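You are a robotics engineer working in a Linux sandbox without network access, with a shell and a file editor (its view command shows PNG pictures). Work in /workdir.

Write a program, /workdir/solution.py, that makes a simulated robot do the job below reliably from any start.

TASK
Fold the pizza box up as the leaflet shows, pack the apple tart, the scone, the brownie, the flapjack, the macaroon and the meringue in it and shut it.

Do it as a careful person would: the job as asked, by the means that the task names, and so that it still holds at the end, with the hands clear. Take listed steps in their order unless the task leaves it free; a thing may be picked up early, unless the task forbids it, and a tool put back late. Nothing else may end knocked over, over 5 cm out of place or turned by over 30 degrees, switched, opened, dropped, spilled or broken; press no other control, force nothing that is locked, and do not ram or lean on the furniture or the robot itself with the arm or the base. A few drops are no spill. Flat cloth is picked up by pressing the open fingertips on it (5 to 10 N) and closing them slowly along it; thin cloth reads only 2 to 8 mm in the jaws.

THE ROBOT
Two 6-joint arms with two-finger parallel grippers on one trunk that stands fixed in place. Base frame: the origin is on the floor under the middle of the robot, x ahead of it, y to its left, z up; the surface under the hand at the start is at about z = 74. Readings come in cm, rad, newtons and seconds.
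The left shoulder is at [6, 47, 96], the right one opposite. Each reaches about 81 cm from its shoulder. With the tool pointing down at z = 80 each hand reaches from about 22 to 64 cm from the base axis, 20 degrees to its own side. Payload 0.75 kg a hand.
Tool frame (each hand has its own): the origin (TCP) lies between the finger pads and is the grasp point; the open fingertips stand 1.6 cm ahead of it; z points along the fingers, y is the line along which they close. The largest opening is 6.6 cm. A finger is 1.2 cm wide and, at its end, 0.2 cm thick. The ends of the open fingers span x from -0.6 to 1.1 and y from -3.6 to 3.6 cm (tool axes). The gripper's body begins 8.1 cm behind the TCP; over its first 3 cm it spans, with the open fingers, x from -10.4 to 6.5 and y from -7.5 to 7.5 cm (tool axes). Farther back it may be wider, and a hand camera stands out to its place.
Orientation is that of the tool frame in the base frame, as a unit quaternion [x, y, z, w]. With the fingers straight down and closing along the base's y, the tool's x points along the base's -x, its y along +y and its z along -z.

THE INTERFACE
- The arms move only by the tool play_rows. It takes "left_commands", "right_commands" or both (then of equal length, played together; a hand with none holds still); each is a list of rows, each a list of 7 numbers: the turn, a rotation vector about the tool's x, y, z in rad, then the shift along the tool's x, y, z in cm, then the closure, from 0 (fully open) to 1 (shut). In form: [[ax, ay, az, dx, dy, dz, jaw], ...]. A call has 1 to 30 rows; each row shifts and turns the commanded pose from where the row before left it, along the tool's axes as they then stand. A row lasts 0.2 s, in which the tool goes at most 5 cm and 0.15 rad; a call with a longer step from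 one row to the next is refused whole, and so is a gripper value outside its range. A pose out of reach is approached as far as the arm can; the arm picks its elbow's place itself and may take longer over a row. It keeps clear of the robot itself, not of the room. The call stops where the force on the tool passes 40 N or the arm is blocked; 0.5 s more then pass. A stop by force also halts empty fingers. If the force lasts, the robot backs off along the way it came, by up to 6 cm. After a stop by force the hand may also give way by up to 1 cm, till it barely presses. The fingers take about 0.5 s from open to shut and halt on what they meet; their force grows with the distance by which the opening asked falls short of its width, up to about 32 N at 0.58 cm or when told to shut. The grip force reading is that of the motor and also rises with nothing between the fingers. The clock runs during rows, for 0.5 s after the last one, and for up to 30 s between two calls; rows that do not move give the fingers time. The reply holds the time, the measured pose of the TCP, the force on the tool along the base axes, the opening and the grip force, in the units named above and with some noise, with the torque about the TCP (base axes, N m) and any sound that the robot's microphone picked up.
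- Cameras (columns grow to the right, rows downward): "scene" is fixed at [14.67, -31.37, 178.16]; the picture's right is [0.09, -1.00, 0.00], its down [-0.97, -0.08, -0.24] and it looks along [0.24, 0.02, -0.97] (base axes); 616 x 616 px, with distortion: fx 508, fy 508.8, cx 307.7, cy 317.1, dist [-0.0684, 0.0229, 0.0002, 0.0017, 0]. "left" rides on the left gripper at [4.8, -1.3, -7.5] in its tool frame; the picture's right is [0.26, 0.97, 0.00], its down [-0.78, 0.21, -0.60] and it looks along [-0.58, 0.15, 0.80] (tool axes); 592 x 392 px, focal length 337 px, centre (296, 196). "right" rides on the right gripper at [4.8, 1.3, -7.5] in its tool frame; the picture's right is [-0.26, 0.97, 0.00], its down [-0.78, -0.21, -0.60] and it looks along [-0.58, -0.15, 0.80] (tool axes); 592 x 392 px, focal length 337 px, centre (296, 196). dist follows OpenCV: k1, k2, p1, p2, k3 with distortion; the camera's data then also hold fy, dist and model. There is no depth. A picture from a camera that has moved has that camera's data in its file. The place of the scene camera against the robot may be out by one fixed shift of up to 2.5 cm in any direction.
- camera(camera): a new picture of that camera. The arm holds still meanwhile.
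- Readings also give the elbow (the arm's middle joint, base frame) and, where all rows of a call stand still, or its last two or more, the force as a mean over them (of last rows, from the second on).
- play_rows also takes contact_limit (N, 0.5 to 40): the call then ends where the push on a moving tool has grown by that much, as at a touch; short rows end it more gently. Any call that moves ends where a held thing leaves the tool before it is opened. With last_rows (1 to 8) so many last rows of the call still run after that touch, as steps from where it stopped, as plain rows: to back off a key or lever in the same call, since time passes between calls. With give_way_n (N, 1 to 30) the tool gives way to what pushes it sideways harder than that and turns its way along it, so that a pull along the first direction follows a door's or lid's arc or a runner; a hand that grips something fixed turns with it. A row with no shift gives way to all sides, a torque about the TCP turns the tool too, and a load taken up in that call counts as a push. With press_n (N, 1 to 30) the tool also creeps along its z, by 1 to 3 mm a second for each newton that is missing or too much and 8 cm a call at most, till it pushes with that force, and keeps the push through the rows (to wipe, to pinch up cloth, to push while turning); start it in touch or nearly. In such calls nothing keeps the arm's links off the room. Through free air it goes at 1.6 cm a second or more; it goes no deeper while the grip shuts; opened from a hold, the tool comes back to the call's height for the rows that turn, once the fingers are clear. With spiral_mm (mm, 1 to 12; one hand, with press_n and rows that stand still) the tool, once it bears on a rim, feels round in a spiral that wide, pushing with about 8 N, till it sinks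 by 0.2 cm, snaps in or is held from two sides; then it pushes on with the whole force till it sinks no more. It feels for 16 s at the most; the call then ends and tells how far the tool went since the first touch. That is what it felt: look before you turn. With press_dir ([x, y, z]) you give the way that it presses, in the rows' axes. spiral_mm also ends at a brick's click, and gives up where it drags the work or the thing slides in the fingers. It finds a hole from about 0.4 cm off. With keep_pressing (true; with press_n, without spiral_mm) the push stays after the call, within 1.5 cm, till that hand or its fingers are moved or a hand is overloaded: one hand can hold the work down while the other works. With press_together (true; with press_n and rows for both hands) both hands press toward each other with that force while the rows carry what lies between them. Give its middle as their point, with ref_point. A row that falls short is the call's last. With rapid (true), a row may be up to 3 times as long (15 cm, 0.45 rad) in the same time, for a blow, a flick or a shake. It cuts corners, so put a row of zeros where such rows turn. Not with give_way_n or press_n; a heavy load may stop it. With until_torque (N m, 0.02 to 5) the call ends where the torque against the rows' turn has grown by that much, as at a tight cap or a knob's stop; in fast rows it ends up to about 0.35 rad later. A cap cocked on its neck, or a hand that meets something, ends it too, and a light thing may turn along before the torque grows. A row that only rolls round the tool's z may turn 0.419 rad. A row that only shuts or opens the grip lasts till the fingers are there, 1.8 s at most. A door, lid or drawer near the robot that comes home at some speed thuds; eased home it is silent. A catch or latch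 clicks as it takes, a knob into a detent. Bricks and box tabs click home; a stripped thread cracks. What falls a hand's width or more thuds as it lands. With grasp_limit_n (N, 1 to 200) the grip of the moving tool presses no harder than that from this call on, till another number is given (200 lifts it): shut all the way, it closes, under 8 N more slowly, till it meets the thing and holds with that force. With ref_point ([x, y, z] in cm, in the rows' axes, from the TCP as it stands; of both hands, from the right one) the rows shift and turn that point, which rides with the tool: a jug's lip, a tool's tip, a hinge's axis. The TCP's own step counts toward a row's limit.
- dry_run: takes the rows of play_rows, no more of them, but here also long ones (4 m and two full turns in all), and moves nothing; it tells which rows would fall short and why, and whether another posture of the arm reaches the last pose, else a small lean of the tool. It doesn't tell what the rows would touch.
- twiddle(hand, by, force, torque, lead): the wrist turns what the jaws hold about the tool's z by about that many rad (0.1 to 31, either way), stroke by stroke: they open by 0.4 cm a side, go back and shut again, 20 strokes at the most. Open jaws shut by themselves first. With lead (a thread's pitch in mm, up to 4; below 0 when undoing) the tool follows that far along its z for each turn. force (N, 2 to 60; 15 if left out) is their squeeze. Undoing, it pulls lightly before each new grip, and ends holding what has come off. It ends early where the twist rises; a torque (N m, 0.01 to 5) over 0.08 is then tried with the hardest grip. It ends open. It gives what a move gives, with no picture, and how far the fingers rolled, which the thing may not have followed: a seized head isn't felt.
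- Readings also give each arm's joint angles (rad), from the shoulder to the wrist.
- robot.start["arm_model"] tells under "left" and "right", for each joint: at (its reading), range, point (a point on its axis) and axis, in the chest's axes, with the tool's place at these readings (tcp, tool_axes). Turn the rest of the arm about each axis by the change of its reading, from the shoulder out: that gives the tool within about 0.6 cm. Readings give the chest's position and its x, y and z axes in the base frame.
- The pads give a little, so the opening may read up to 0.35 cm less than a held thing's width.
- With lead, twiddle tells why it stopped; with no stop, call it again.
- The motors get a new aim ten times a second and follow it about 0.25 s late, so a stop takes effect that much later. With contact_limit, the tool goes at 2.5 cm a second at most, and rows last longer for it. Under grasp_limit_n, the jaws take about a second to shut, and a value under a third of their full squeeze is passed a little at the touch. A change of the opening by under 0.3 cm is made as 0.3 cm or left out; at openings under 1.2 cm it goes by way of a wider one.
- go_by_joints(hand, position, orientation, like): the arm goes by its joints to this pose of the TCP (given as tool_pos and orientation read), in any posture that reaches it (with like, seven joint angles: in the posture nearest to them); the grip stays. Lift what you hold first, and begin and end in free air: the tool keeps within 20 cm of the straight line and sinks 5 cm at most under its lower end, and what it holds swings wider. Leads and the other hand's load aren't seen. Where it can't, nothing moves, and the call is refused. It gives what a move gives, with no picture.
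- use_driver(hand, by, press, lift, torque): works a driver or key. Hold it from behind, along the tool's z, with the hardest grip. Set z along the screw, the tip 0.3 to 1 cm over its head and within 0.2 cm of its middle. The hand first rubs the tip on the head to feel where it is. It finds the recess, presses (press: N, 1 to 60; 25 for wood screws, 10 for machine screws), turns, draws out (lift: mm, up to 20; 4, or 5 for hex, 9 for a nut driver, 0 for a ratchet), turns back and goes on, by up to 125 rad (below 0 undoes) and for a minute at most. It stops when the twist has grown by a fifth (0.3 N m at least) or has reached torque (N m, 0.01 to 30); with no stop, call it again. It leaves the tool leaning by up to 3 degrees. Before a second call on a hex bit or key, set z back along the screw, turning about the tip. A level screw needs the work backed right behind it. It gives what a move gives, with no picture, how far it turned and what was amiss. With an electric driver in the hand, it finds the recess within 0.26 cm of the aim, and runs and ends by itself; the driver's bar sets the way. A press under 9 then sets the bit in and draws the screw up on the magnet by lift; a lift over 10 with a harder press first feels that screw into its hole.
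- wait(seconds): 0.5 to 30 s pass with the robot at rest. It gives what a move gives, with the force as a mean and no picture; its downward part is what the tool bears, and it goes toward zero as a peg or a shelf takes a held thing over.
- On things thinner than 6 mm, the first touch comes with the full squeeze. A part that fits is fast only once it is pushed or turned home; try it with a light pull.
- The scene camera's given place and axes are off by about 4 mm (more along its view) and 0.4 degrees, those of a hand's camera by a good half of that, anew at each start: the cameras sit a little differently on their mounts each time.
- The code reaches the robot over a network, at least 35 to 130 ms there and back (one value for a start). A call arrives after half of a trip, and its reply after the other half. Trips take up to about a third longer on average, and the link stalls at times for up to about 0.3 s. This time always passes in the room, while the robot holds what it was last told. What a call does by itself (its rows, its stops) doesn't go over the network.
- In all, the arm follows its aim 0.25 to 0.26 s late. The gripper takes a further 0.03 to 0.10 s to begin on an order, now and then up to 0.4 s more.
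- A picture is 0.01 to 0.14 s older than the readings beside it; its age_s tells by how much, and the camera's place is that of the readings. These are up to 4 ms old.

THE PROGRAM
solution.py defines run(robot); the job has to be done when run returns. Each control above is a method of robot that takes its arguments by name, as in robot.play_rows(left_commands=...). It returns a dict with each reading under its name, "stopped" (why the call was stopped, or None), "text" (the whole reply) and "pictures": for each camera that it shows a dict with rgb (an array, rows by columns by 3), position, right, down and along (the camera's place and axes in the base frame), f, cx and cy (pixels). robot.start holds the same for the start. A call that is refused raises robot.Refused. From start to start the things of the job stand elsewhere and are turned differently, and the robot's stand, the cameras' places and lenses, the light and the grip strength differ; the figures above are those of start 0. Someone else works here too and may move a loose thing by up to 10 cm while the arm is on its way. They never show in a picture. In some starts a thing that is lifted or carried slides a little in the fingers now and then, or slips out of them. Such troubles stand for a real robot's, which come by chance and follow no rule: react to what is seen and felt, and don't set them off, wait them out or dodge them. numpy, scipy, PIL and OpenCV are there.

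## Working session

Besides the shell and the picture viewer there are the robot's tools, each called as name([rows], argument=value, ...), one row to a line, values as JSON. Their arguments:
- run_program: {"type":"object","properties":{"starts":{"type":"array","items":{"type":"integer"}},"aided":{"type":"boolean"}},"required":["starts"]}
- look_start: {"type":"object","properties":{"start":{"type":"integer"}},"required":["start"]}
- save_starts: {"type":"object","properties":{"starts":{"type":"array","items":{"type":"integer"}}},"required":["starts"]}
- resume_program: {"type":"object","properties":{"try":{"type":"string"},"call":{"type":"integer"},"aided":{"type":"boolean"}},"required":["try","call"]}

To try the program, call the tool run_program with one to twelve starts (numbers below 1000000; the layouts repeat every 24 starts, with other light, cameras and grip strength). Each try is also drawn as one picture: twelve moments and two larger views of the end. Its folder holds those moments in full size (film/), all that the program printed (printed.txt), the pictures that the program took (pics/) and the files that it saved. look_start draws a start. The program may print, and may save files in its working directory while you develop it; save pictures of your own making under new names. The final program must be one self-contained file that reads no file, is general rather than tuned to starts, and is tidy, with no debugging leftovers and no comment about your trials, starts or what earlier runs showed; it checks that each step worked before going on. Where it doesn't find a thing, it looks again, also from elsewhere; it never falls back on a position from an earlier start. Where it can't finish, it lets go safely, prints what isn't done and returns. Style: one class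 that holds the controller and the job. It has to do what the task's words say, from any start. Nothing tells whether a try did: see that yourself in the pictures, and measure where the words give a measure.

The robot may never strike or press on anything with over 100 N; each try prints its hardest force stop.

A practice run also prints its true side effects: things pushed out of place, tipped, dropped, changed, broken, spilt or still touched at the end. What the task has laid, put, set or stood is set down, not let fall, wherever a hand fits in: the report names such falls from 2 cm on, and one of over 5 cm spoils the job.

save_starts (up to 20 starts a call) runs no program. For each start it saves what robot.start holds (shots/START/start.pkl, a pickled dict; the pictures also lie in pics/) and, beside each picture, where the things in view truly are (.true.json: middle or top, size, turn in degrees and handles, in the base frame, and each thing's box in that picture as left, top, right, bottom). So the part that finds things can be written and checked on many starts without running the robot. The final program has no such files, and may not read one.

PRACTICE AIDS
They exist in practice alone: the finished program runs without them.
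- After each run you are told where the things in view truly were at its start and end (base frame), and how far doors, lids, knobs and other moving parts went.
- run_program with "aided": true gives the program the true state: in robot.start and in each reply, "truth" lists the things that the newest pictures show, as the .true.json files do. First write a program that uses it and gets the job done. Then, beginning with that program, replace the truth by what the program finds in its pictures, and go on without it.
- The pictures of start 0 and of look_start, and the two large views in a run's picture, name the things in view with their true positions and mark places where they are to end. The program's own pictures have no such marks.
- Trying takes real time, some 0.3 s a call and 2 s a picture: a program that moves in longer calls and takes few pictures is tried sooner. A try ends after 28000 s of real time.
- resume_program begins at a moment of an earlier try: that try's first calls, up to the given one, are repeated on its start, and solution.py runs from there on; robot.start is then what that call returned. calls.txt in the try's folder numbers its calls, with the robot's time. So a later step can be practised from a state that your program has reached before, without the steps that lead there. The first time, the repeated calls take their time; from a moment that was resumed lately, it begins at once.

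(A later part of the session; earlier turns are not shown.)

```bash
cd /workdir; sed -n 1,240p src/d_fold.py
```

```text
    # ---------------------------------------------------------------- moves that fold card

    def crease(self, name):
        """A point of a panel's crease on the table, the way out along the flat panel, and the panel's width."""
        (x, y), out, width = PANELS[name].crease, PANELS[name].out, PANELS[name].width
        self.origin = vec(x, y, 0)
        return self.at(x, y), turn(UP, self.yaw + out) @ X, width

    def stance(self, hinge, out, least, most, leans=(0, 8, -8, 16, -16, 24, -24)):
        """The hand's axes across a crease that keep the joints off their limits while it rolls from least to most.

        Also tells which finger is the outer one, how far the tip's corner hangs down and how far the roll can go."""
        axis, best = np.cross(out, UP), None
        for lean, outer in itertools.product(leans, (1, -1)):
            axes = np.column_stack([np.cross(UP, outer * out), outer * out, -UP]) @ turn(Y, lean)
            q, worst, reached = None, 0.25, least
            for roll in np.linspace(least, most, 16):
                rolled = turn(axis, roll) @ axes
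                q = self.posture(hinge + 2 * rolled[:, 1] * outer - 0.5 * rolled[:, 2], rolled, near=q)
                if joint_margin(q) < 0.1:
                    break
                worst, reached = min(worst, joint_margin(q), abs(q[4]) - 0.08), roll
            score = reached / 50 + worst - abs(lean) * 1e-3
            if best is None or score > best[0]:
                best = score, axes, outer, max(0.6 * axes[2, 0], -1.1 * axes[2, 0]), reached
        return best[1:]

    def finger_aim(self, tip, axes, finger, opening, push=0.0, closing=None):
        """The waypoint that puts one fingertip (or with 0 their middle) at tip."""
        return aim(tip - axes @ vec(0, finger * opening / 2, TIP), axes, opening if closing is None else closing, push)

    def persist(self, *waypoints, hand="right", **options):
        """A loaded move that goes on where it is cut short only because the card has shifted in the jaws."""
        for _ in range(4):
            if self.move(*waypoints, hand=hand, loaded=True, **options):
                return True
            if "left the tool" not in (self.reading["stopped"] or ""):
                break
            place, axes = self.pose(hand)
            gaps = [np.linalg.norm(w[0] - place) + 5 * np.linalg.norm(rotvec(axes.T @ w[1])) for w in waypoints]
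            waypoints = waypoints[int(np.argmin(gaps)):]
        return False

    def pivot(self, out, finger, push, roll=0.0, opening=None, closing=None, slide=0.0, gain=0.7, rate=2.5, **options):
        """Rolls the hand and changes its opening about a fingertip that presses with the given push.

        With closing the jaws are told to close without the hand making up for it."""
        bias, now, tip = self.feel(), self.opening(), self.fingertip(finger)
        _, axes, felt = self.goal["right"]
        to = now if opening is None else opening
        count, way = math.ceil(max(abs(roll) / rate, abs(to - now) / 0.4, 1)), []
        for part in np.arange(1, count + 1) / count:
            goal = self.finger_aim(tip + out * slide * part, turn(np.cross(out, UP), roll * part) @ axes, finger,
                                   now + (to - now) * part, felt + (push - felt) * gain * min(1, 2 * part))
            way.append(aim(*goal[:2], closing if opening is None else goal[2], goal[3]))
        return self.move(*way, way[-1], way[-1], loaded=True, bias=bias, swing=8, **options)

    def overloaded(self):
        return "force" in (self.reading["stopped"] or "")

    def bearing(self, out):
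        """Where the table's push on the fingertips acts: from -0.5 at the inner tip to 0.5 at the outer one."""
        force, moment = self.force(), np.array(self.reading["right_moment"])
        return (100 * moment @ np.cross(out, UP) - TIP * force @ out) / max(force[2], 5.0) / self.opening()

    def held_angle(self, hinge, out, width, outer):
        """The angle at which the outer finger holds a panel: by its edge or, once it leans past the finger, by its face."""
        tip, across = self.fingertip(outer) - hinge - UP * CARD / 2, outer * self.pose()[1][:, 1]
        if tip @ across < 0:
            return math.degrees(math.atan2(tip[2], tip @ out)) - 1.5
        return math.degrees(math.atan2(across[2], across @ out) + math.acos(min((tip @ across + 0.33) / width, 1)))

    def prise(self, name, angle, to=100, width=None):
        """Raises a flat or low panel: one fingertip pins the card behind the crease, the other lifts the panel's edge."""
        hinge, out, own_width = self.crease(name)
        axes, outer, heel, most = self.stance(hinge, out, -8, 48)
        width = width or own_width
        reach = width * cosd(angle)
        wide, axes = min(OPEN, reach + 1.9), turn(np.cross(out, UP), -7) @ axes

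        def grasp(rolled):
            stage = 2 * angle + 1.25 * rolled
            down, squeeze = np.interp(stage, (16, 40, 70), (28, 21, 16)), np.interp(stage, (14, 24, 36, 56), (19, 15, 10, 6))
            return -down * UP - min(0.42 * down, 0.65 * squeeze * cosd(rolled)) * out, float(squeeze)

        tip = hinge + out * (reach + min(0.8, (OPEN - reach) / 2))
        above = self.finger_aim(tip + UP * (heel + 0.8), axes, outer, wide)
        self.travel(above[0] + UP * (1 + width * sind(angle)), axes, opening=wide, floor=self.headroom())
        self.settle(*above[:2])
        self.shift(-0.7 * UP, step=0.5)
        (push, pinch), rolled = grasp(0), -2
        self.pivot(out, outer, -8 * UP, gain=1)
        light = push * (0.35, 0.35, 0.85)
        self.pivot(out, outer, light, gain=0.85, roll=1.5)
        for _ in range(14):
            self.tell(f'level {math.degrees(math.asin(outer*self.pose()[1][2,1])):.1f} b {self.bearing(out):.2f}')
            level = self.bearing(out) < 0.25 and self.force()[2] > 8
            if level or self.overloaded() or abs((self.fingertip(outer) - tip) @ out) > 1.5:
                break
            self.pivot(out, outer, light, roll=0.7 + angle / 50)
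        for force, limit in ((light, 7), (push, pinch)):
            if level and not self.overloaded():
                self.pivot(out, -outer, force, closing=min(reach - 0.3, self.opening() - 0.8), grasp_limit_n=limit)
        self.tell(f'pinch b {self.bearing(out):.2f}')
        hinge = hinge + out * ((self.fingertip(outer) - hinge) @ out - reach + 0.12)
        while level and rolled < most - 1 and not self.overloaded() and (self.reading["right_gripper_force"] > 2.5 or angle > 15):
            missing = to - self.held_angle(hinge, out, width, outer)
            if missing < 2.5:
                break
            roll = min(np.interp(rolled + angle, (0, 8, 25), (1.5, 3, 6)), most - rolled, max(missing / 1.5, 2))
            rolled += roll
            push, pinch = grasp(rolled)
            self.pivot(out, -outer, push, roll=roll, closing=self.opening() - np.clip(0.07 * missing, 0.35, 0.8), grasp_limit_n=pinch)
            self.tell(f'rolled {rolled:.0f} held {self.held_angle(hinge, out, width, outer):.0f}')
        self.pivot(out, -outer, -8 * UP, closing=min(OPEN, self.opening() + 0.8))
        self.pivot(out, -outer, -8 * UP, roll=min(0, 6 - rolled), opening=OPEN, rate=7, grasp_limit_n=200)
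        self.shift(0.4 * out + UP * (2.5 + width * sind(angle + 20)), step=1.5)
        self.tell('off')

    def pin(self, hinge, out, inset, stance, over):
        """Comes down astride a crease and presses the inner fingertip on the card that far behind it."""
        axes, outer, heel, _ = stance
        tip = hinge - inset * out + UP * (CARD + heel)
        above = self.finger_aim(tip + UP * (over + 0.8), axes, -outer, OPEN)
        self.travel(above[0] + UP, axes, opening=OPEN, floor=self.headroom())
        self.settle(*above[:2])
        self.move(self.finger_aim(tip + 0.4 * UP, axes, -outer, OPEN), self.finger_aim(tip, axes, -outer, OPEN, 5), step=0.8)
        self.pivot(out, -outer, -18 * UP - 3 * out, gain=0.9)

    def fold_over(self, name, angle, to, lean=45, width=None, rise=0.0):
        """Folds a half-raised panel by closing the jaws on it, with one fingertip pinning the card behind its crease.

        rise is how high over that crease the panel's own begins."""
        hinge, out, own_width = self.crease(name)
        stance = _, outer, _, lean = self.stance(hinge, out, -3, lean)
        width = width or own_width
        inset = min(OPEN - 0.75 - max(width * cosd(angle), 0) - rise / 2, width + 0.3 - 1.5 * rise)

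        def gap(fold, roll):
            if fold < 90 + roll:
                return width * cosd(fold - roll) + CARD / 2 * sind(fold - roll) + (rise - CARD / 2) * sind(roll) + inset * cosd(roll)
            return (inset * sind(fold) + CARD / 2 * (1 + cosd(fold)) - rise * cosd(fold)) / sind(fold - roll)

        def farthest(fold):
            return min(fold, lean + math.degrees(math.acos(max((0.3 - inset * cosd(lean)) / width, -1))))

        roomy = inset > 0.7 * width
        to = farthest(to if roomy else min(to, 130))
        self.pin(hinge, out, inset, stance, rise + width * sind(angle))
        self.tell(f'down inset {inset:.1f} to {to:.0f} lean {lean:.0f}')
        push, upright = -22 * UP - 2 * out, min(to, 90 + lean)
        for third in (1, 2, 3):
            self.pivot(out, -outer, push, roll=lean / 3, rate=5, grasp_limit_n=20,
                       opening=min(OPEN, gap(angle + (upright - angle) * third / 3, lean * third / 3)))
        if to > upright:
            self.pivot(out, -outer, push, opening=gap(to, lean))
        for _ in range(2 * roomy):
            inset, held = (hinge - self.fingertip(-outer)) @ out, self.held_angle(hinge + rise * UP, out, width, outer)
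            self.tell(f'fold {to:.0f} held {held:.0f}')
            if gap(held, lean) - gap(farthest(to), lean) > 0.12 and not self.overloaded():
                self.pivot(out, -outer, push, opening=self.opening() + gap(farthest(to), lean) - gap(held, lean))
        self.pause(1.5)
        self.tell('folded')
        self.pivot(out, -outer, push / 2, roll=-lean / 2, opening=min(OPEN, inset + 2.2), rate=7, grasp_limit_n=200)
        self.pivot(out, -outer, push / 3, roll=-lean / 2, opening=OPEN, rate=7)
        self.shift(UP * (width + 1.5), step=1.5)
        self.tell('off')

    def slide_box(self, name, x, y, yaw):
        """Takes a standing side by its faces and slides the box to a place, turning it only once it is well on its way."""
        hinge, out, width = self.crease(name)
        along, wide = (1.0, 3.2) if self.packed else (4.0, 4.2)
        hinge, lean = hinge + turn(UP, self.yaw) @ Y * along, self.angles[name] - 90
        rolled = turn(np.cross(out, UP), lean)
        axes = rolled @ self.stance(hinge, out, lean, 0)[0]
        above, astride = (self.finger_aim(hinge + rolled @ UP * radius, axes, 0, wide) for radius in (width + 1, width - 2.1))
        self.travel(*above[:2], opening=wide, floor=self.headroom())
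        if self.move(astride, step=1.5, contact_limit=20):
            self.tell('astride')
            self.grip(0, grasp_limit_n=200)
        self.tell('gripped')
        place, change, goal, way = astride[0], wrap(yaw - self.yaw), vec(x, y, TABLE), []
        for shifted, turned in ((0.3, 0), (0.6, 0.15), (0.85, 0.45), (1, 0.75), (1, 1)):
            spun = turn(UP, change * turned)
            way.append(aim(self.centre + (goal - self.centre) * shifted + spun @ (place - self.centre), spun @ axes, 0))
        if 0.1 < self.opening() < 0.6:
            self.persist(*way, step=1.0, swing=2.5)
        self.tell('carried')
        now, now_axes = self.pose()
        spun = turn(UP, heading(now_axes[:, 1]) - heading(axes[:, 1]))
        self.centre = vec(*(now + spun @ (self.centre - place))[:2], TABLE)
        self.yaw += heading(spun[:, 0])
        self.move(*[aim(now, now_axes, 2.4)] * 2, aim(now + 5 * UP, now_axes), loaded=True, step=1.5)

    def swing_ear(self, name, to):
        """Takes an ear by its faces and swings it in about its upright crease, pressing the box down so that it stays.

        Where its lower edge could catch, on the back wall's edge or in a tab's slot, its end is raised instead."""
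        side, end = (1 if "right" in name else -1), (1 if "back" in name else -1)
        self.origin = vec(9.65 * side, 9.82 * end, 0)
        box, lean, angle = turn(UP, self.yaw), min(self.angles[PANELS[name].parent], 90), self.angles[name]
        up = box @ vec(side * cosd(lean), 0, sind(lean))
        hinge, along = self.at(*PANELS[name].crease, CARD / 2), box @ Y * end

        def holding(fold, opening, finger, height=2.9, force=0.0, raised=0.0):
            reach = turn(up, fold * side * end) @ along
            axes = turn(np.cross(reach, up), raised) @ np.column_stack([finger * reach, np.cross(-up, finger * reach), -up])
            return self.finger_aim(hinge + axes @ vec(4.2 * finger - 0.25, 0, -height), axes, 0, opening, force)

        def margin(finger):
            middle = self.posture(*holding((angle + to) / 2, 0, finger)[:2])
            return min(joint_margin(self.posture(*holding(fold, 0, finger)[:2], near=middle)) for fold in folds)

        def swinging(fold):
            part = pressed(fold)
            return holding(fold, 0, finger, 2.9 - sunk * part, 9 * part, 3 if end > 0 else 3 * (1 - part))

        def pressed(fold):
            return float(np.interp(fold + 7 if end > 0 else abs(fold - 92), (15, 34), (0, 1)))

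        folds, rest, sunk = np.linspace(angle, to, 24), 0.65 * (to - 21), 0.2 * (end > 0)
        finger = max((1, -1), key=margin)
        self.travel(*holding(angle, 3, finger, 6)[:2], opening=3, floor=self.headroom())
        self.move(holding(angle, 3, finger), step=1.5)
        self.tell('astride')
        self.grip(0, grasp_limit_n=200)
        self.tell('gripped')
        for chunk in ([angle], *np.array_split(folds[1:], 5), [to] * 8, *np.array_split(np.linspace(to, rest, 11)[1:], 2)):
            self.persist(*map(swinging, chunk))
            sunk = float(np.clip(sunk + 0.025 * (9 - self.force()[2]) * (pressed(chunk[-1]) == 1), -0.1, 0.7))
            self.tell(f'ear {chunk[-1]:.0f} {sunk:.2f}')
        self.move(*[holding(rest, 2.5, finger)] * 3, holding(rest, 2.5, finger, 6.5), loaded=True, step=1.5)
        self.tell('off')

    def crease_wall_top(self, pinch):
        """Creases the narrow wall top: with the front wall pinned, the outer fingertip drags the standing inner wall up."""
        hinge, out, _ = self.crease("wall top")
        stance = _, outer, _, _ = self.stance(hinge, out, -8, 16)
        slope = self.angles["wall top"] + self.angles["inner wall"]
```

```bash
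cd /workdir; sed -n 240,460p src/d_fold.py
```

```text
        slope = self.angles["wall top"] + self.angles["inner wall"]
        inset = min(OPEN - 1.0 - PANELS["inner wall"].width * cosd(slope), 1.8)
        self.pin(hinge, out, inset, stance, 0.7 + PANELS["inner wall"].width * sind(slope))
        self.tell(f'down inset {inset:.1f}')
        self.pivot(out, -outer, -20 * UP - 4 * out, roll=-1, opening=inset + 2.4, grasp_limit_n=12)
        self.pivot(out, -outer, -20 * UP - 4 * out, roll=-3, opening=inset + 1.0)
        push, first = -29 * (UP + 0.27 * out), None
        for squeeze, most in ((pinch, 13), (pinch + 2, 8)):
            self.pivot(out, -outer, push, gain=0.9)
            self.pivot(out, -outer, push, closing=self.opening() - 0.8, grasp_limit_n=15)
            first, rolled = first or self.opening(), 0
            self.tell('pinched')
            while rolled < most and first - self.opening() < 0.5 and not self.overloaded():
                rolled += 2.2
                self.pivot(out, -outer, push, roll=2.2, closing=self.opening() - 0.8, grasp_limit_n=squeeze)
                self.tell(f'lift {rolled:.0f}')
            if most < 13 or first - self.opening() > 0.5 or self.overloaded() or (hinge - self.fingertip(-outer)) @ out < inset - 0.7:
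                break
            for _ in range(2):
                self.pivot(out, -outer, -22 * UP - 2 * out, roll=-rolled / 2, opening=inset + 1.5, grasp_limit_n=20)
            self.pivot(out, -outer, push, opening=inset + 1.0)
        self.pivot(out, -outer, -8 * UP, roll=4 - rolled, opening=4.5, grasp_limit_n=200)
        self.shift(7 * UP, step=1.5)
        self.tell('off')

    def roll_in(self):
        """Drags the front wall upright by the foot of the inner wall, rolls that down over the ears and pushes its tabs home.

        The box slides along under the hand: only the friction that the fingertip's push gives it holds the wall up.
        The hand leans along the wall, so that its body can bear on the wall top while the jaws hold the tabs over their slots."""
        hinge, out, _ = self.crease("front wall")
        axes, outer, heel, _ = self.stance(hinge - 3 * out, out, -27, 8, leans=(31,))
        hinge, clicks = hinge + 6.5 * unit(axes[:, 0] * (1, 1, 0)), self.clicks

        def leading(inward, height, opening=5.0, roll=27, push=0.0):
            return self.finger_aim(hinge - inward * out + UP * (height + heel), turn(np.cross(out, UP), -roll) @ axes, -outer, opening, push)

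        folded, shift = panel_frames(self.angles)["inner wall"]
        _, inward, height = folded @ vec(0, -19.1, 0) + shift - vec(*PANELS["front wall"].crease, 0)
        above, lower = leading(inward - 1.2, height + 2.0), float(np.clip(6.6 - height, 0, 0.5))
        self.travel(above[0] + UP, above[1], opening=5.0, floor=self.headroom())
        self.settle(*above[:2])
        self.move(leading(inward, height - 0.2), step=0.5, grasp_limit_n=25)
        self.tell('on')
        for inward, height, opening, roll, push in ROLL_IN:
            for _ in range(4 if height < 4.5 else 1):
                self.persist(leading(inward, height - lower * np.interp(height, (4.7, 6), (0, 1)), opening, roll, push), step=0.4)
                self.tell(f'lever {inward} {height}')
                jammed = self.overloaded() or self.force()[2] > 6 + push
                if not jammed:
                    break
                self.move(aim(self.pose()[0] + 0.35 * UP, self.pose()[1]), loaded=True)     # a dragged ear springs back
                self.tell('relieve')
            if jammed and self.fingertip(-outer)[2] > TABLE + heel + height + 1.1:
                break
        else:
            for _ in range(6):
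                self.grip(0, grasp_limit_n=25)
                self.tell('pinch')
                self.pivot(out, 0, -2 * UP, roll=-8, closing=0)         # lifts the tabs where they drag on the base
                self.tell('rocked')
                if self.opening() < 1.05:
                    break
                tip = self.fingertip(outer)
                self.persist(self.finger_aim(tip, self.pose()[1], outer, 2.3),
                             self.finger_aim(vec(*tip[:2], TABLE + heel + 1.5), leading(0, 0, roll=-8)[1], outer, 2.3, 2), step=0.4)
                self.tell('lower')
            for force, roll in ((10, 7), (18, 0), (25, 0), (30, 0), (30, 0), (30, -3), (30, 3)):
                if self.clicks < clicks + 2 and self.fingertip(0)[2] > TABLE + heel + 0.4 and not self.overloaded():
                    self.pivot(out, 0, -force * UP, roll=roll, closing=0, gain=0.9, grasp_limit_n=8)
                    self.tell(f'bear {force}')
        self.centre = self.centre - out * max((hinge - self.fingertip(outer)) @ out, 0)
        self.pivot(out, 0, -5 * UP, closing=OPEN, gain=1, grasp_limit_n=200)
        self.tell('open')
        self.shift(6 * UP)
        self.tell('off')

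    def seat_front(self):
        """Presses on the wall top with both fingertips till the tabs are home in their slots."""
        hinge, out, _ = self.crease("front wall")
        axes, _, heel, _ = self.stance(hinge, np.cross(UP, out), -3, 3)
        top = hinge - 0.4 * out + UP * (5.5 + heel) - 0.25 * axes[:, 0]
        above = self.finger_aim(top + UP, axes, 0, OPEN)
        self.travel(*above[:2], opening=OPEN, floor=self.headroom())
        self.settle(*above[:2])
        self.move(self.finger_aim(top, axes, 0, OPEN, 4), step=0.4)
        for force in (10, 18, 26, 31, 31):
            if not self.overloaded():
                self.pivot(out, 0, -force * UP, gain=0.9)
                self.tell(f'press {force}')
        self.pivot(out, 0, -3 * UP, gain=1)
        self.shift(4 * UP)
        self.tell('off')

    # ---------------------------------------------------------------- the steps of the leaflet

    def look_along(self, name, free=(), standing=False):
        """Looks along a crease, with the hand turned as it works there; at a standing panel a little from inside."""
        hinge, out, _ = self.crease(name)
        facing = heading(-self.stance(hinge, out, -8, 48)[0][:, 0]) - self.yaw
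        self.look(*self.on_box(hinge if standing else hinge + 2 * out)[:2], facing, free, slant=turn(np.cross(out, UP), 24 * standing))

    def stand_up(self, name, least, fold, lean=45):
        """Creases a panel so far that it stays at an angle of least or more by itself."""
        self.look_along(name)
        for _ in range(10):
            angle = self.angles[name]
            if angle >= least:
                return
            if angle < 33:
                self.prise(name, max(angle, 0), to=min(fold, 105))
                self.look_along(name, {name: (0, 72)})
            else:
                self.fold_over(name, angle, fold, lean)
                fold, least = (fold + 3, least - 2) if angle > 0.8 * least else (fold, least)
                self.look_along(name, {name: (24, 99)}, standing=True)
        raise Unfinished(f"the {name} does not stay up")

    def move_box(self, side, x, y, yaw, within=2.0):
        """Slides the box to a place unless it is near it; tells whether it had to."""
        for attempt in range(5):
            if np.linalg.norm(self.centre[:2] - (x, y)) < within and abs(wrap(self.yaw - yaw)) < 2 + within:
                return attempt > 0
            if not attempt:
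                self.find_box()
            self.slide_box(side, x, y, yaw)
            self.find_box()
        raise Unfinished("the box could not be slid into reach")

    def fold_sides(self):
        first, second = SIDES if self.centre[0] > 43 else SIDES[::-1]
        self.stand_up(first, 90, 160)
        self.move_box(first, *WORK_PLACE)
        self.stand_up(second, 90, 160)

    def fold_ears(self, end, least, fold):
        for side in ("right", "left"):
            name = f"{side} {end} ear"
            x, y = PANELS[name].crease
            for attempt in range(5):
                self.move_box("right side", *WORK_PLACE, within=6)
                self.look(x, y, 180, {name: (-54, 102), f"{side} side": (78, 96)})
                self.angles[f"{side} side"] = min(self.angles[f"{side} side"], 91)
                if self.angles[name] > least - 3 * attempt:
                    break
                self.swing_ear(name, fold + 3 * attempt)
            else:
                raise Unfinished(f"the {name} does not stay folded")

    def crease_front(self):
        """Creases the inner wall, the wall top and the front wall in turn."""
        self.look_along("front wall")
        for attempt in range(7):
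            if self.angles["inner wall"] > 39 - attempt:
                break
            self.prise("inner wall", max(self.angles["inner wall"], 0), to=88)
            self.look_along("front wall", {"inner wall": (0, 57)})
        else:
            raise Unfinished("the inner wall could not be raised")
        for attempt in range(11):
            wall, slope = self.angles["front wall"], self.angles["wall top"] + self.angles["inner wall"]
            if wall > 33:
                return
            if wall > 10 or (slope > 84 and attempt):
                self.prise("front wall", max(wall, 0), to=92, width=5.3)
                self.look_along("front wall", {"front wall": (0, 54), "inner wall": (12 if wall > 10 else -15, 60)})
                continue
            if slope > 64 and attempt:
                self.fold_over("wall top", slope, 146 + 6 * attempt, width=4.9, rise=WALL_TOP)
            else:
                self.crease_wall_top(min(18 + attempt, 22))
            self.angles["wall top"] = 48.0
            self.look_along("front wall", {"inner wall": (-39, 60)})
        raise Unfinished("the front wall could not be raised")

    def lock_front(self):
        """Rolls the front wall and the inner wall over the ears and seats the tabs."""
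        rolled, sprung = dict.fromkeys(FRONT, 90.0), dict(zip(FRONT, (50.0, 50.0, 44.0)))
        clicks, seated = self.clicks, False
        for attempt in range(11):
            if self.angles["front wall"] < 80:
                if self.move_box("right side", *WORK_PLACE, within=7):
                    self.look_along("front wall")
                for _ in range(1 if attempt else 2):
                    self.fold_over("front wall", self.angles["front wall"], 102, lean=30, width=5.1)
                    self.angles.update(sprung)
                self.look_along("front wall", {"front wall": (42, 60), "inner wall": (32, 56)})
                clicks, seated = self.clicks, False
                self.roll_in()
            elif self.clicks < clicks + 2 or not seated:
                self.look_along("front wall")
                self.seat_front()
                seated = True
            else:
                self.angles.update({name: 90.0 for name in (*SIDES, "right front ear", "left front ear")})
                return
            self.find_box(guesses=(rolled, sprung))
            if self.angles["front wall"] < 80:
                self.look_along("front wall", {"front wall": (39, 63)})
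        raise Unfinished("the front wall is not locked")

    def fold_box(self):
        """Does the leaflet's steps up to those that shut the box."""
        self.fold_sides()
        self.fold_ears("front", 82, 156)
        self.crease_front()
        self.lock_front()
        self.fold_ears("back", 84, 158)
        for name, least, fold, lean in (("right wing", 90, 158, 45), ("left wing", 90, 158, 45), ("flap", 62, 124, 35)):
            self.move_box("right side", *WORK_PLACE, within=6)
            self.stand_up(name, least, fold, lean)
```

```bash
cd /workdir; cat src/e_pack.py
```

```text
    # ---------------------------------------------------------------- seeing the pastries

    def tone_map(self, view, near, radius, height, cell):
        """The picture laid flat at a height, as the logarithms of brightness, red / green and green / blue."""
        steps = np.arange(-round(radius / cell), round(radius / cell) + 1) * cell
        ground = near + np.stack([*np.meshgrid(steps, steps, indexing="ij"), np.full((len(steps),) * 2, height)], axis=-1)
        red, green, blue = np.moveaxis(sample(view.colours, view.pixels(ground)), -1, 0)
        tones = np.dstack([(red + green + blue) / 3, red - green, green - blue])
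        tones[(ground[..., 0] < 22) | (ground[..., 0] > 71) | ((ground - view.place) @ view.axes[:, 2] < 1)] = math.nan
        return cv2.GaussianBlur(tones, (3, 3), 0.7)

    def table_tone(self, view):
        tones = self.tone_map(view, vec(46, -15, TABLE), 45, 0, 0.5).reshape(-1, 3)
        tones = tones[tones[:, 0] > np.nanpercentile(tones[:, 0], 90) - 0.6]
        warmth = tones[:, 1] + tones[:, 2]
        return np.median(tones[warmth < np.percentile(warmth, 20) + 0.12], axis=0) * (0, 1, 1)

    def match_pastry(self, view, table, kind, near, radius, cell, yaws):
        """The pastry within radius of a place that fits the picture best, by its outline and its colour."""
        tones, margin = self.tone_map(view, near, radius + 3.6, kind.rim_height, cell), round(3.6 / cell)
        size = len(tones) - 2 * margin
        slopes = np.nan_to_num(np.gradient(tones / np.float32((1.0, 0.4, 0.45)), cell, axis=(0, 1)))
        edges = [np.tanh(np.linalg.norm(slopes[0] * cosd(out) + slopes[1] * sind(out), axis=-1) / 0.6) for out in range(0, 180, 15)]
        edges = [cv2.GaussianBlur(edge - 0.5 * edges[number - 6], (0, 0), 0.1 / cell) for number, edge in enumerate(edges)]

        def mean_at(points):
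            return np.mean([layer[x:x + size, y:y + size] for layer, point in points
                            for x, y in [np.round(point[:2] / cell).astype(int) + margin]], axis=0)

        rim, smooth = Pastry(kind._replace(round=True), near).rim(), cv2.blur(np.nan_to_num(tones - table), (3, 3))
        seen = mean_at((smooth, point * part) for point, _ in rim[::2] for part in (0.3, 0.65))
        seen[..., 0] -= mean_at((smooth[..., 0], 3.4 * unit(point)) for point, _ in rim)
        tint = vec(0, *kind.colour[1:])
        gap, way = seen - kind.colour, unit(tint)
        misfit = (gap[..., 0] / 0.3) ** 2 + (gap @ way / (0.06 + 0.2 * tint @ way)) ** 2 + (gap @ np.cross(X, way) / (0.05 + 0.07 * tint @ way)) ** 2
        found = []
        for yaw in yaws:
            scores = mean_at((edges[round(out / 15) % 12], point) for point, out in Pastry(kind, near, yaw).rim()) / (1 + (misfit / 7) ** 2)
            best = np.unravel_index(scores.argmax(), scores.shape)
            found.append(Pastry(kind, near + vec(*np.subtract(best, size // 2) * cell, 0), yaw, float(scores.max())))
        return max(found, key=lambda pastry: pastry.score)

    def spot_pastry(self, view, name, near, radius):
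        """What looks most like the named pastry in a picture, within radius of a place."""
        kind, table = KINDS[name], self.table_tone(view)
        rough = self.match_pastry(view, table, kind, near, radius, 0.2, (0,) if kind.round else range(0, 180, 10))
        best = self.match_pastry(view, table, kind, rough.spot, 0.5, 0.07, (0,) if kind.round else rough.yaw + np.arange(-8, 9, 2))
        return best._replace(score=rough.score)

    def survey(self):
        """Finds the loose pastries: with the scene camera and, where that leaves a doubt, with the right hand's."""
        seen, found = [], {}
        for view in itertools.chain([self.find_box()[0]], self.overviews()):
            seen += [(name, self.spot_pastry(view, name, vec(46, -22, TABLE), 42)) for name in KINDS]
            found = {}
            for name, pastry in sorted(seen, key=lambda one: -one[1].score):
                if (name not in found and pastry.score > (0.62 if name in self.packed else 0.38)
                        and all(other.distance(pastry.spot) > 0.5 for other in found.values())):
                    found[name] = pastry
            if all(name in self.packed or name in found and found[name].score > 0.55 for name in KINDS):
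                break
        self.loose = {name: pastry for name, pastry in found.items() if np.abs(self.on_box(pastry.spot)).max() > 9}
        self.packed = {name: self.on_box(found[name].spot) if name in found else self.packed[name]
                       for name in {*found, *self.packed} - {*self.loose}}

    def sight_pastries(self, view, hand, count):
        """The pastries' rims in the picture of an arm that has been measured by only so many others."""
        points, pixels, normals = [], [], []
        for name, known in self.loose.items():
            seen = self.spot_pastry(view, name, known.spot, 6 if count < 2 else 2.5)
            rim = np.array([point for point, _ in known.rim()]) + known.kind.rim_height * UP
            if seen.score > 0.58:
                middle = view.pixels(seen.spot + rim.mean(0))
                points += [self.on_box(known.spot + point) for point in rim]
                pixels += list(view.pixels(seen.spot + rim))
                normals += [unit(pixel - middle) / 3 for pixel in view.pixels(seen.spot + rim)]
        return Fit((), {}, float(len(points) > 24), *map(np.array, (points, pixels, normals)))

    # ---------------------------------------------------------------- packing

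    def grasp_axes(self, jaw, tilt):
        """The hand's axes with the jaws closing along the heading jaw and the fingers tilted about that line."""
        return turn(UP, jaw - 90) @ turn(Y, -tilt) @ DOWN

    def grasp_place(self, spot, axes):
        """The TCP's place for a pastry that stands at spot, with the fingertips' lowest corner just over its foot."""
        height = max(0.6 * axes[2, 0], -1.1 * axes[2, 0]) - TIP * axes[2, 2] + 0.4
        return vec(*(spot - axes[:, 2] * (1.0 - height) / axes[2, 2] - 0.25 * axes[:, 0])[:2], spot[2] + height)

    def reachable(self, place, axes, hand):
        """Whether the arm gets there, and 7 cm higher, without being stretched out or near a joint's stop."""
        postures = [self.posture(place + UP * up, axes, hand) for up in (0, 7)]
        return all(joint_margin(q) > 0.1 and q[2] > 0.42 and q[4] > 0.25 for q in postures)

    def best_grasp(self, name, hands, tilts):
        """The cheapest way to take a loose pastry with room for the fingers, or None."""
        pastry, found = self.loose[name], []
        ways = ([(jaw, pastry.kind.width) for jaw in range(-180, 180, 15)] if pastry.kind.round else
                [(pastry.yaw + quarter, pastry.kind.width if quarter % 180 else pastry.kind.length) for quarter in (0, 90, 180, 270)])
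        for hand, (jaw, width) in itertools.product(hands, ways):
            for tilt in tilts:
                axes = self.grasp_axes(jaw, tilt)
                if self.reachable(self.grasp_place(pastry.spot, axes), axes, hand):
                    fingers = [pastry.spot + axes @ vec(0, side * min(OPEN, width + 2) / 2, -back) for side in (-1, 1) for back in (0, 3)]
                    room = min([self.loose[other].distance(finger) for other in self.loose if other != name for finger in fingers] + [2.0])
                    askew = abs(wrap(jaw - 90 - heading(pastry.spot - shoulder(hand))))
                    found.append(Grasp(tilt + 20 * (2 - room) ** 2 + askew / 15 + 12 * (width > 5) + 4 * (hand == "left"), hand, jaw, tilt, width))
                    break
        return min(found, default=None)

    def holds(self, grasp):
        return abs(self.opening(grasp.hand) - grasp.width + 0.2) < 0.9

    def pick(self, name, grasp):
        """Takes a pastry gently, after a close look at it; tells whether it is in the jaws."""
        hand, pastry, wide = grasp.hand, self.loose[name], min(OPEN, grasp.width + 2.1)
        axes = self.grasp_axes(grasp.jaw, grasp.tilt)
        self.park("left" if hand == "right" else "right")
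        self.travel(self.grasp_place(pastry.spot, axes) + axes @ vec(2.2, 0, -7), axes, hand, opening=OPEN, floor=9)
        self.pause(0.5)
        seen = self.spot_pastry(self.view(hand), name, pastry.spot, 2.4)
        self.tell(f'close look {name} {seen.score:.2f} {seen.spot - pastry.spot}', hand)
        if seen.score < 0.38 or np.linalg.norm(seen.spot - pastry.spot) > 2:
            return False
        axes = turn(UP, 0 if pastry.kind.round else np.clip(wrap(seen.yaw - pastry.yaw, 90), -12, 12)) @ axes
        trust = np.interp(grasp.tilt, (20, 40), (0.65, 0.4)) if np.linalg.norm(seen.spot - pastry.spot) < 1.4 else 1
        place = self.grasp_place(pastry.spot + trust * (seen.spot - pastry.spot), axes)
        self.settle(place + 3 * UP, axes, hand, opening=wide)
        for above in (0.6, 0):
            self.move(aim(place + above * UP, axes), hand=hand, step=1.0)
        self.tell('astride', hand)
        self.grip(0, hand, grasp_limit_n=3)
        self.tell('gripped', hand)
        return self.holds(grasp)

    def carry(self, grasp, spot, jaw):
        """Carries the held pastry low over the table and sets it down at a spot; tells whether it got there."""
        hand, (start, start_axes) = grasp.hand, self.pose(grasp.hand)
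        axes = self.grasp_axes(jaw, grasp.tilt)
        place = self.grasp_place(spot, axes)
        place[2] = start[2] + spot[2] - TABLE
        stages = [(place, 3.2)]
        if spot[2] > TABLE:
            stages = [(self.centre + 19 * unit((start - self.centre) * (1, 1, 0)) + (start[2] - TABLE) * UP, 3.2), (place, 6.2)]
        for to, clear in stages:
            for _ in range(3):
                if not self.holds(grasp) or self.travel(to + clear * UP, axes, hand, floor=to[2] + clear - TABLE):
                    break
        self.tell('over', hand)
        there = self.holds(grasp) and np.linalg.norm((self.pose(hand)[0] - place)[:2]) < 1.5
        if there:
            self.move(aim(place + UP, axes), hand=hand, step=1.5)
            self.move(aim(place, axes), hand=hand, step=0.4)
            self.tell('down', hand)
            there = self.holds(grasp)
            self.grip(self.opening(hand) + 1.1, hand)
            self.shift(6.2 * UP, hand, step=1.5)
        return there

    def free_place(self, places, taken, wanted):
        """The first of the places that is as far as wanted from all taken ones, else the farthest."""
        return max(places, key=lambda place: min([wanted] + [math.dist(place[:2], other[:2]) for other in taken]))

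    def fetch(self, name):
        """Puts a pastry in the box or, if it lies too far off for that, nearer to it; tells whether all went as meant."""
        near = self.best_grasp(name, ["right"], range(0, 16, 3))
        grasp = near if near and near.cost < 45 else self.best_grasp(name, HANDS, range(15, 46, 3))
        if grasp is None:
            raise Unfinished(f"the {name} is out of reach")
        if not self.pick(name, grasp):
            return False
        pastry = self.loose.pop(name)
        if grasp.hand == "right" and grasp.tilt <= 15:
            cell = self.free_place([*CELLS, *itertools.product(range(-6, 7), range(-5, 6))], self.packed.values(), 5.3)
            done = self.carry(grasp, self.at(*cell, CARD), self.yaw - 90)
            self.packed.update({name: vec(*cell, 0)} if done else {})
            return done

        def facing(spot):
            return heading(spot - shoulder(grasp.hand)) + 90

        spots = [spot for spot in (vec(x, y, TABLE) for x in (36, 31, 40, 44, 48) for y in (-2, -6, 2))
                 for axes in [self.grasp_axes(facing(spot), grasp.tilt)] if self.reachable(self.grasp_place(spot, axes), axes, grasp.hand)]
        spot = self.free_place(spots or [pastry.spot], [other.spot for other in self.loose.values()], 9)
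        jaw = facing(spot)
        self.loose[name] = pastry._replace(spot=spot, yaw=pastry.yaw + jaw - grasp.jaw)
        return self.carry(grasp, spot, jaw)

    def put_down(self, hand):
        """Lowers what a hand may still hold to the table, opens the jaws and lifts the hand."""
        place, axes = self.pose(hand)
        if self.closure[hand] == 1 and self.opening(hand) > 2:
            self.move(aim(vec(*place[:2], self.grasp_place(vec(0, 0, TABLE + CARD), axes)[2]), axes), hand=hand, step=0.8, contact_limit=12)
        self.grip(min(OPEN, self.opening(hand) + 1.5), hand)
        self.shift(max(TABLE + 9 - self.pose(hand)[0][2], 0) * UP, hand, step=1.5)

    def pack(self):
        """Packs the pastries, those nearest to the right arm first."""
        self.survey()
        self.calibrate("left", 6, [self.on_box(pastry.spot)[:2] for pastry in self.loose.values()] or [(0, 0)], self.sight_pastries)
        for _ in range(24):
            name = min(self.loose, key=lambda name: np.linalg.norm(self.loose[name].spot - shoulder("right")), default=None)
            if name is None or not self.fetch(name):
                for hand in HANDS:
                    self.put_down(hand)
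                self.survey()
                if not self.loose:
                    break
        missing = [name for name in KINDS if name not in self.packed]
        if missing:
            raise Unfinished("not packed: " + ", ".join(missing))
```

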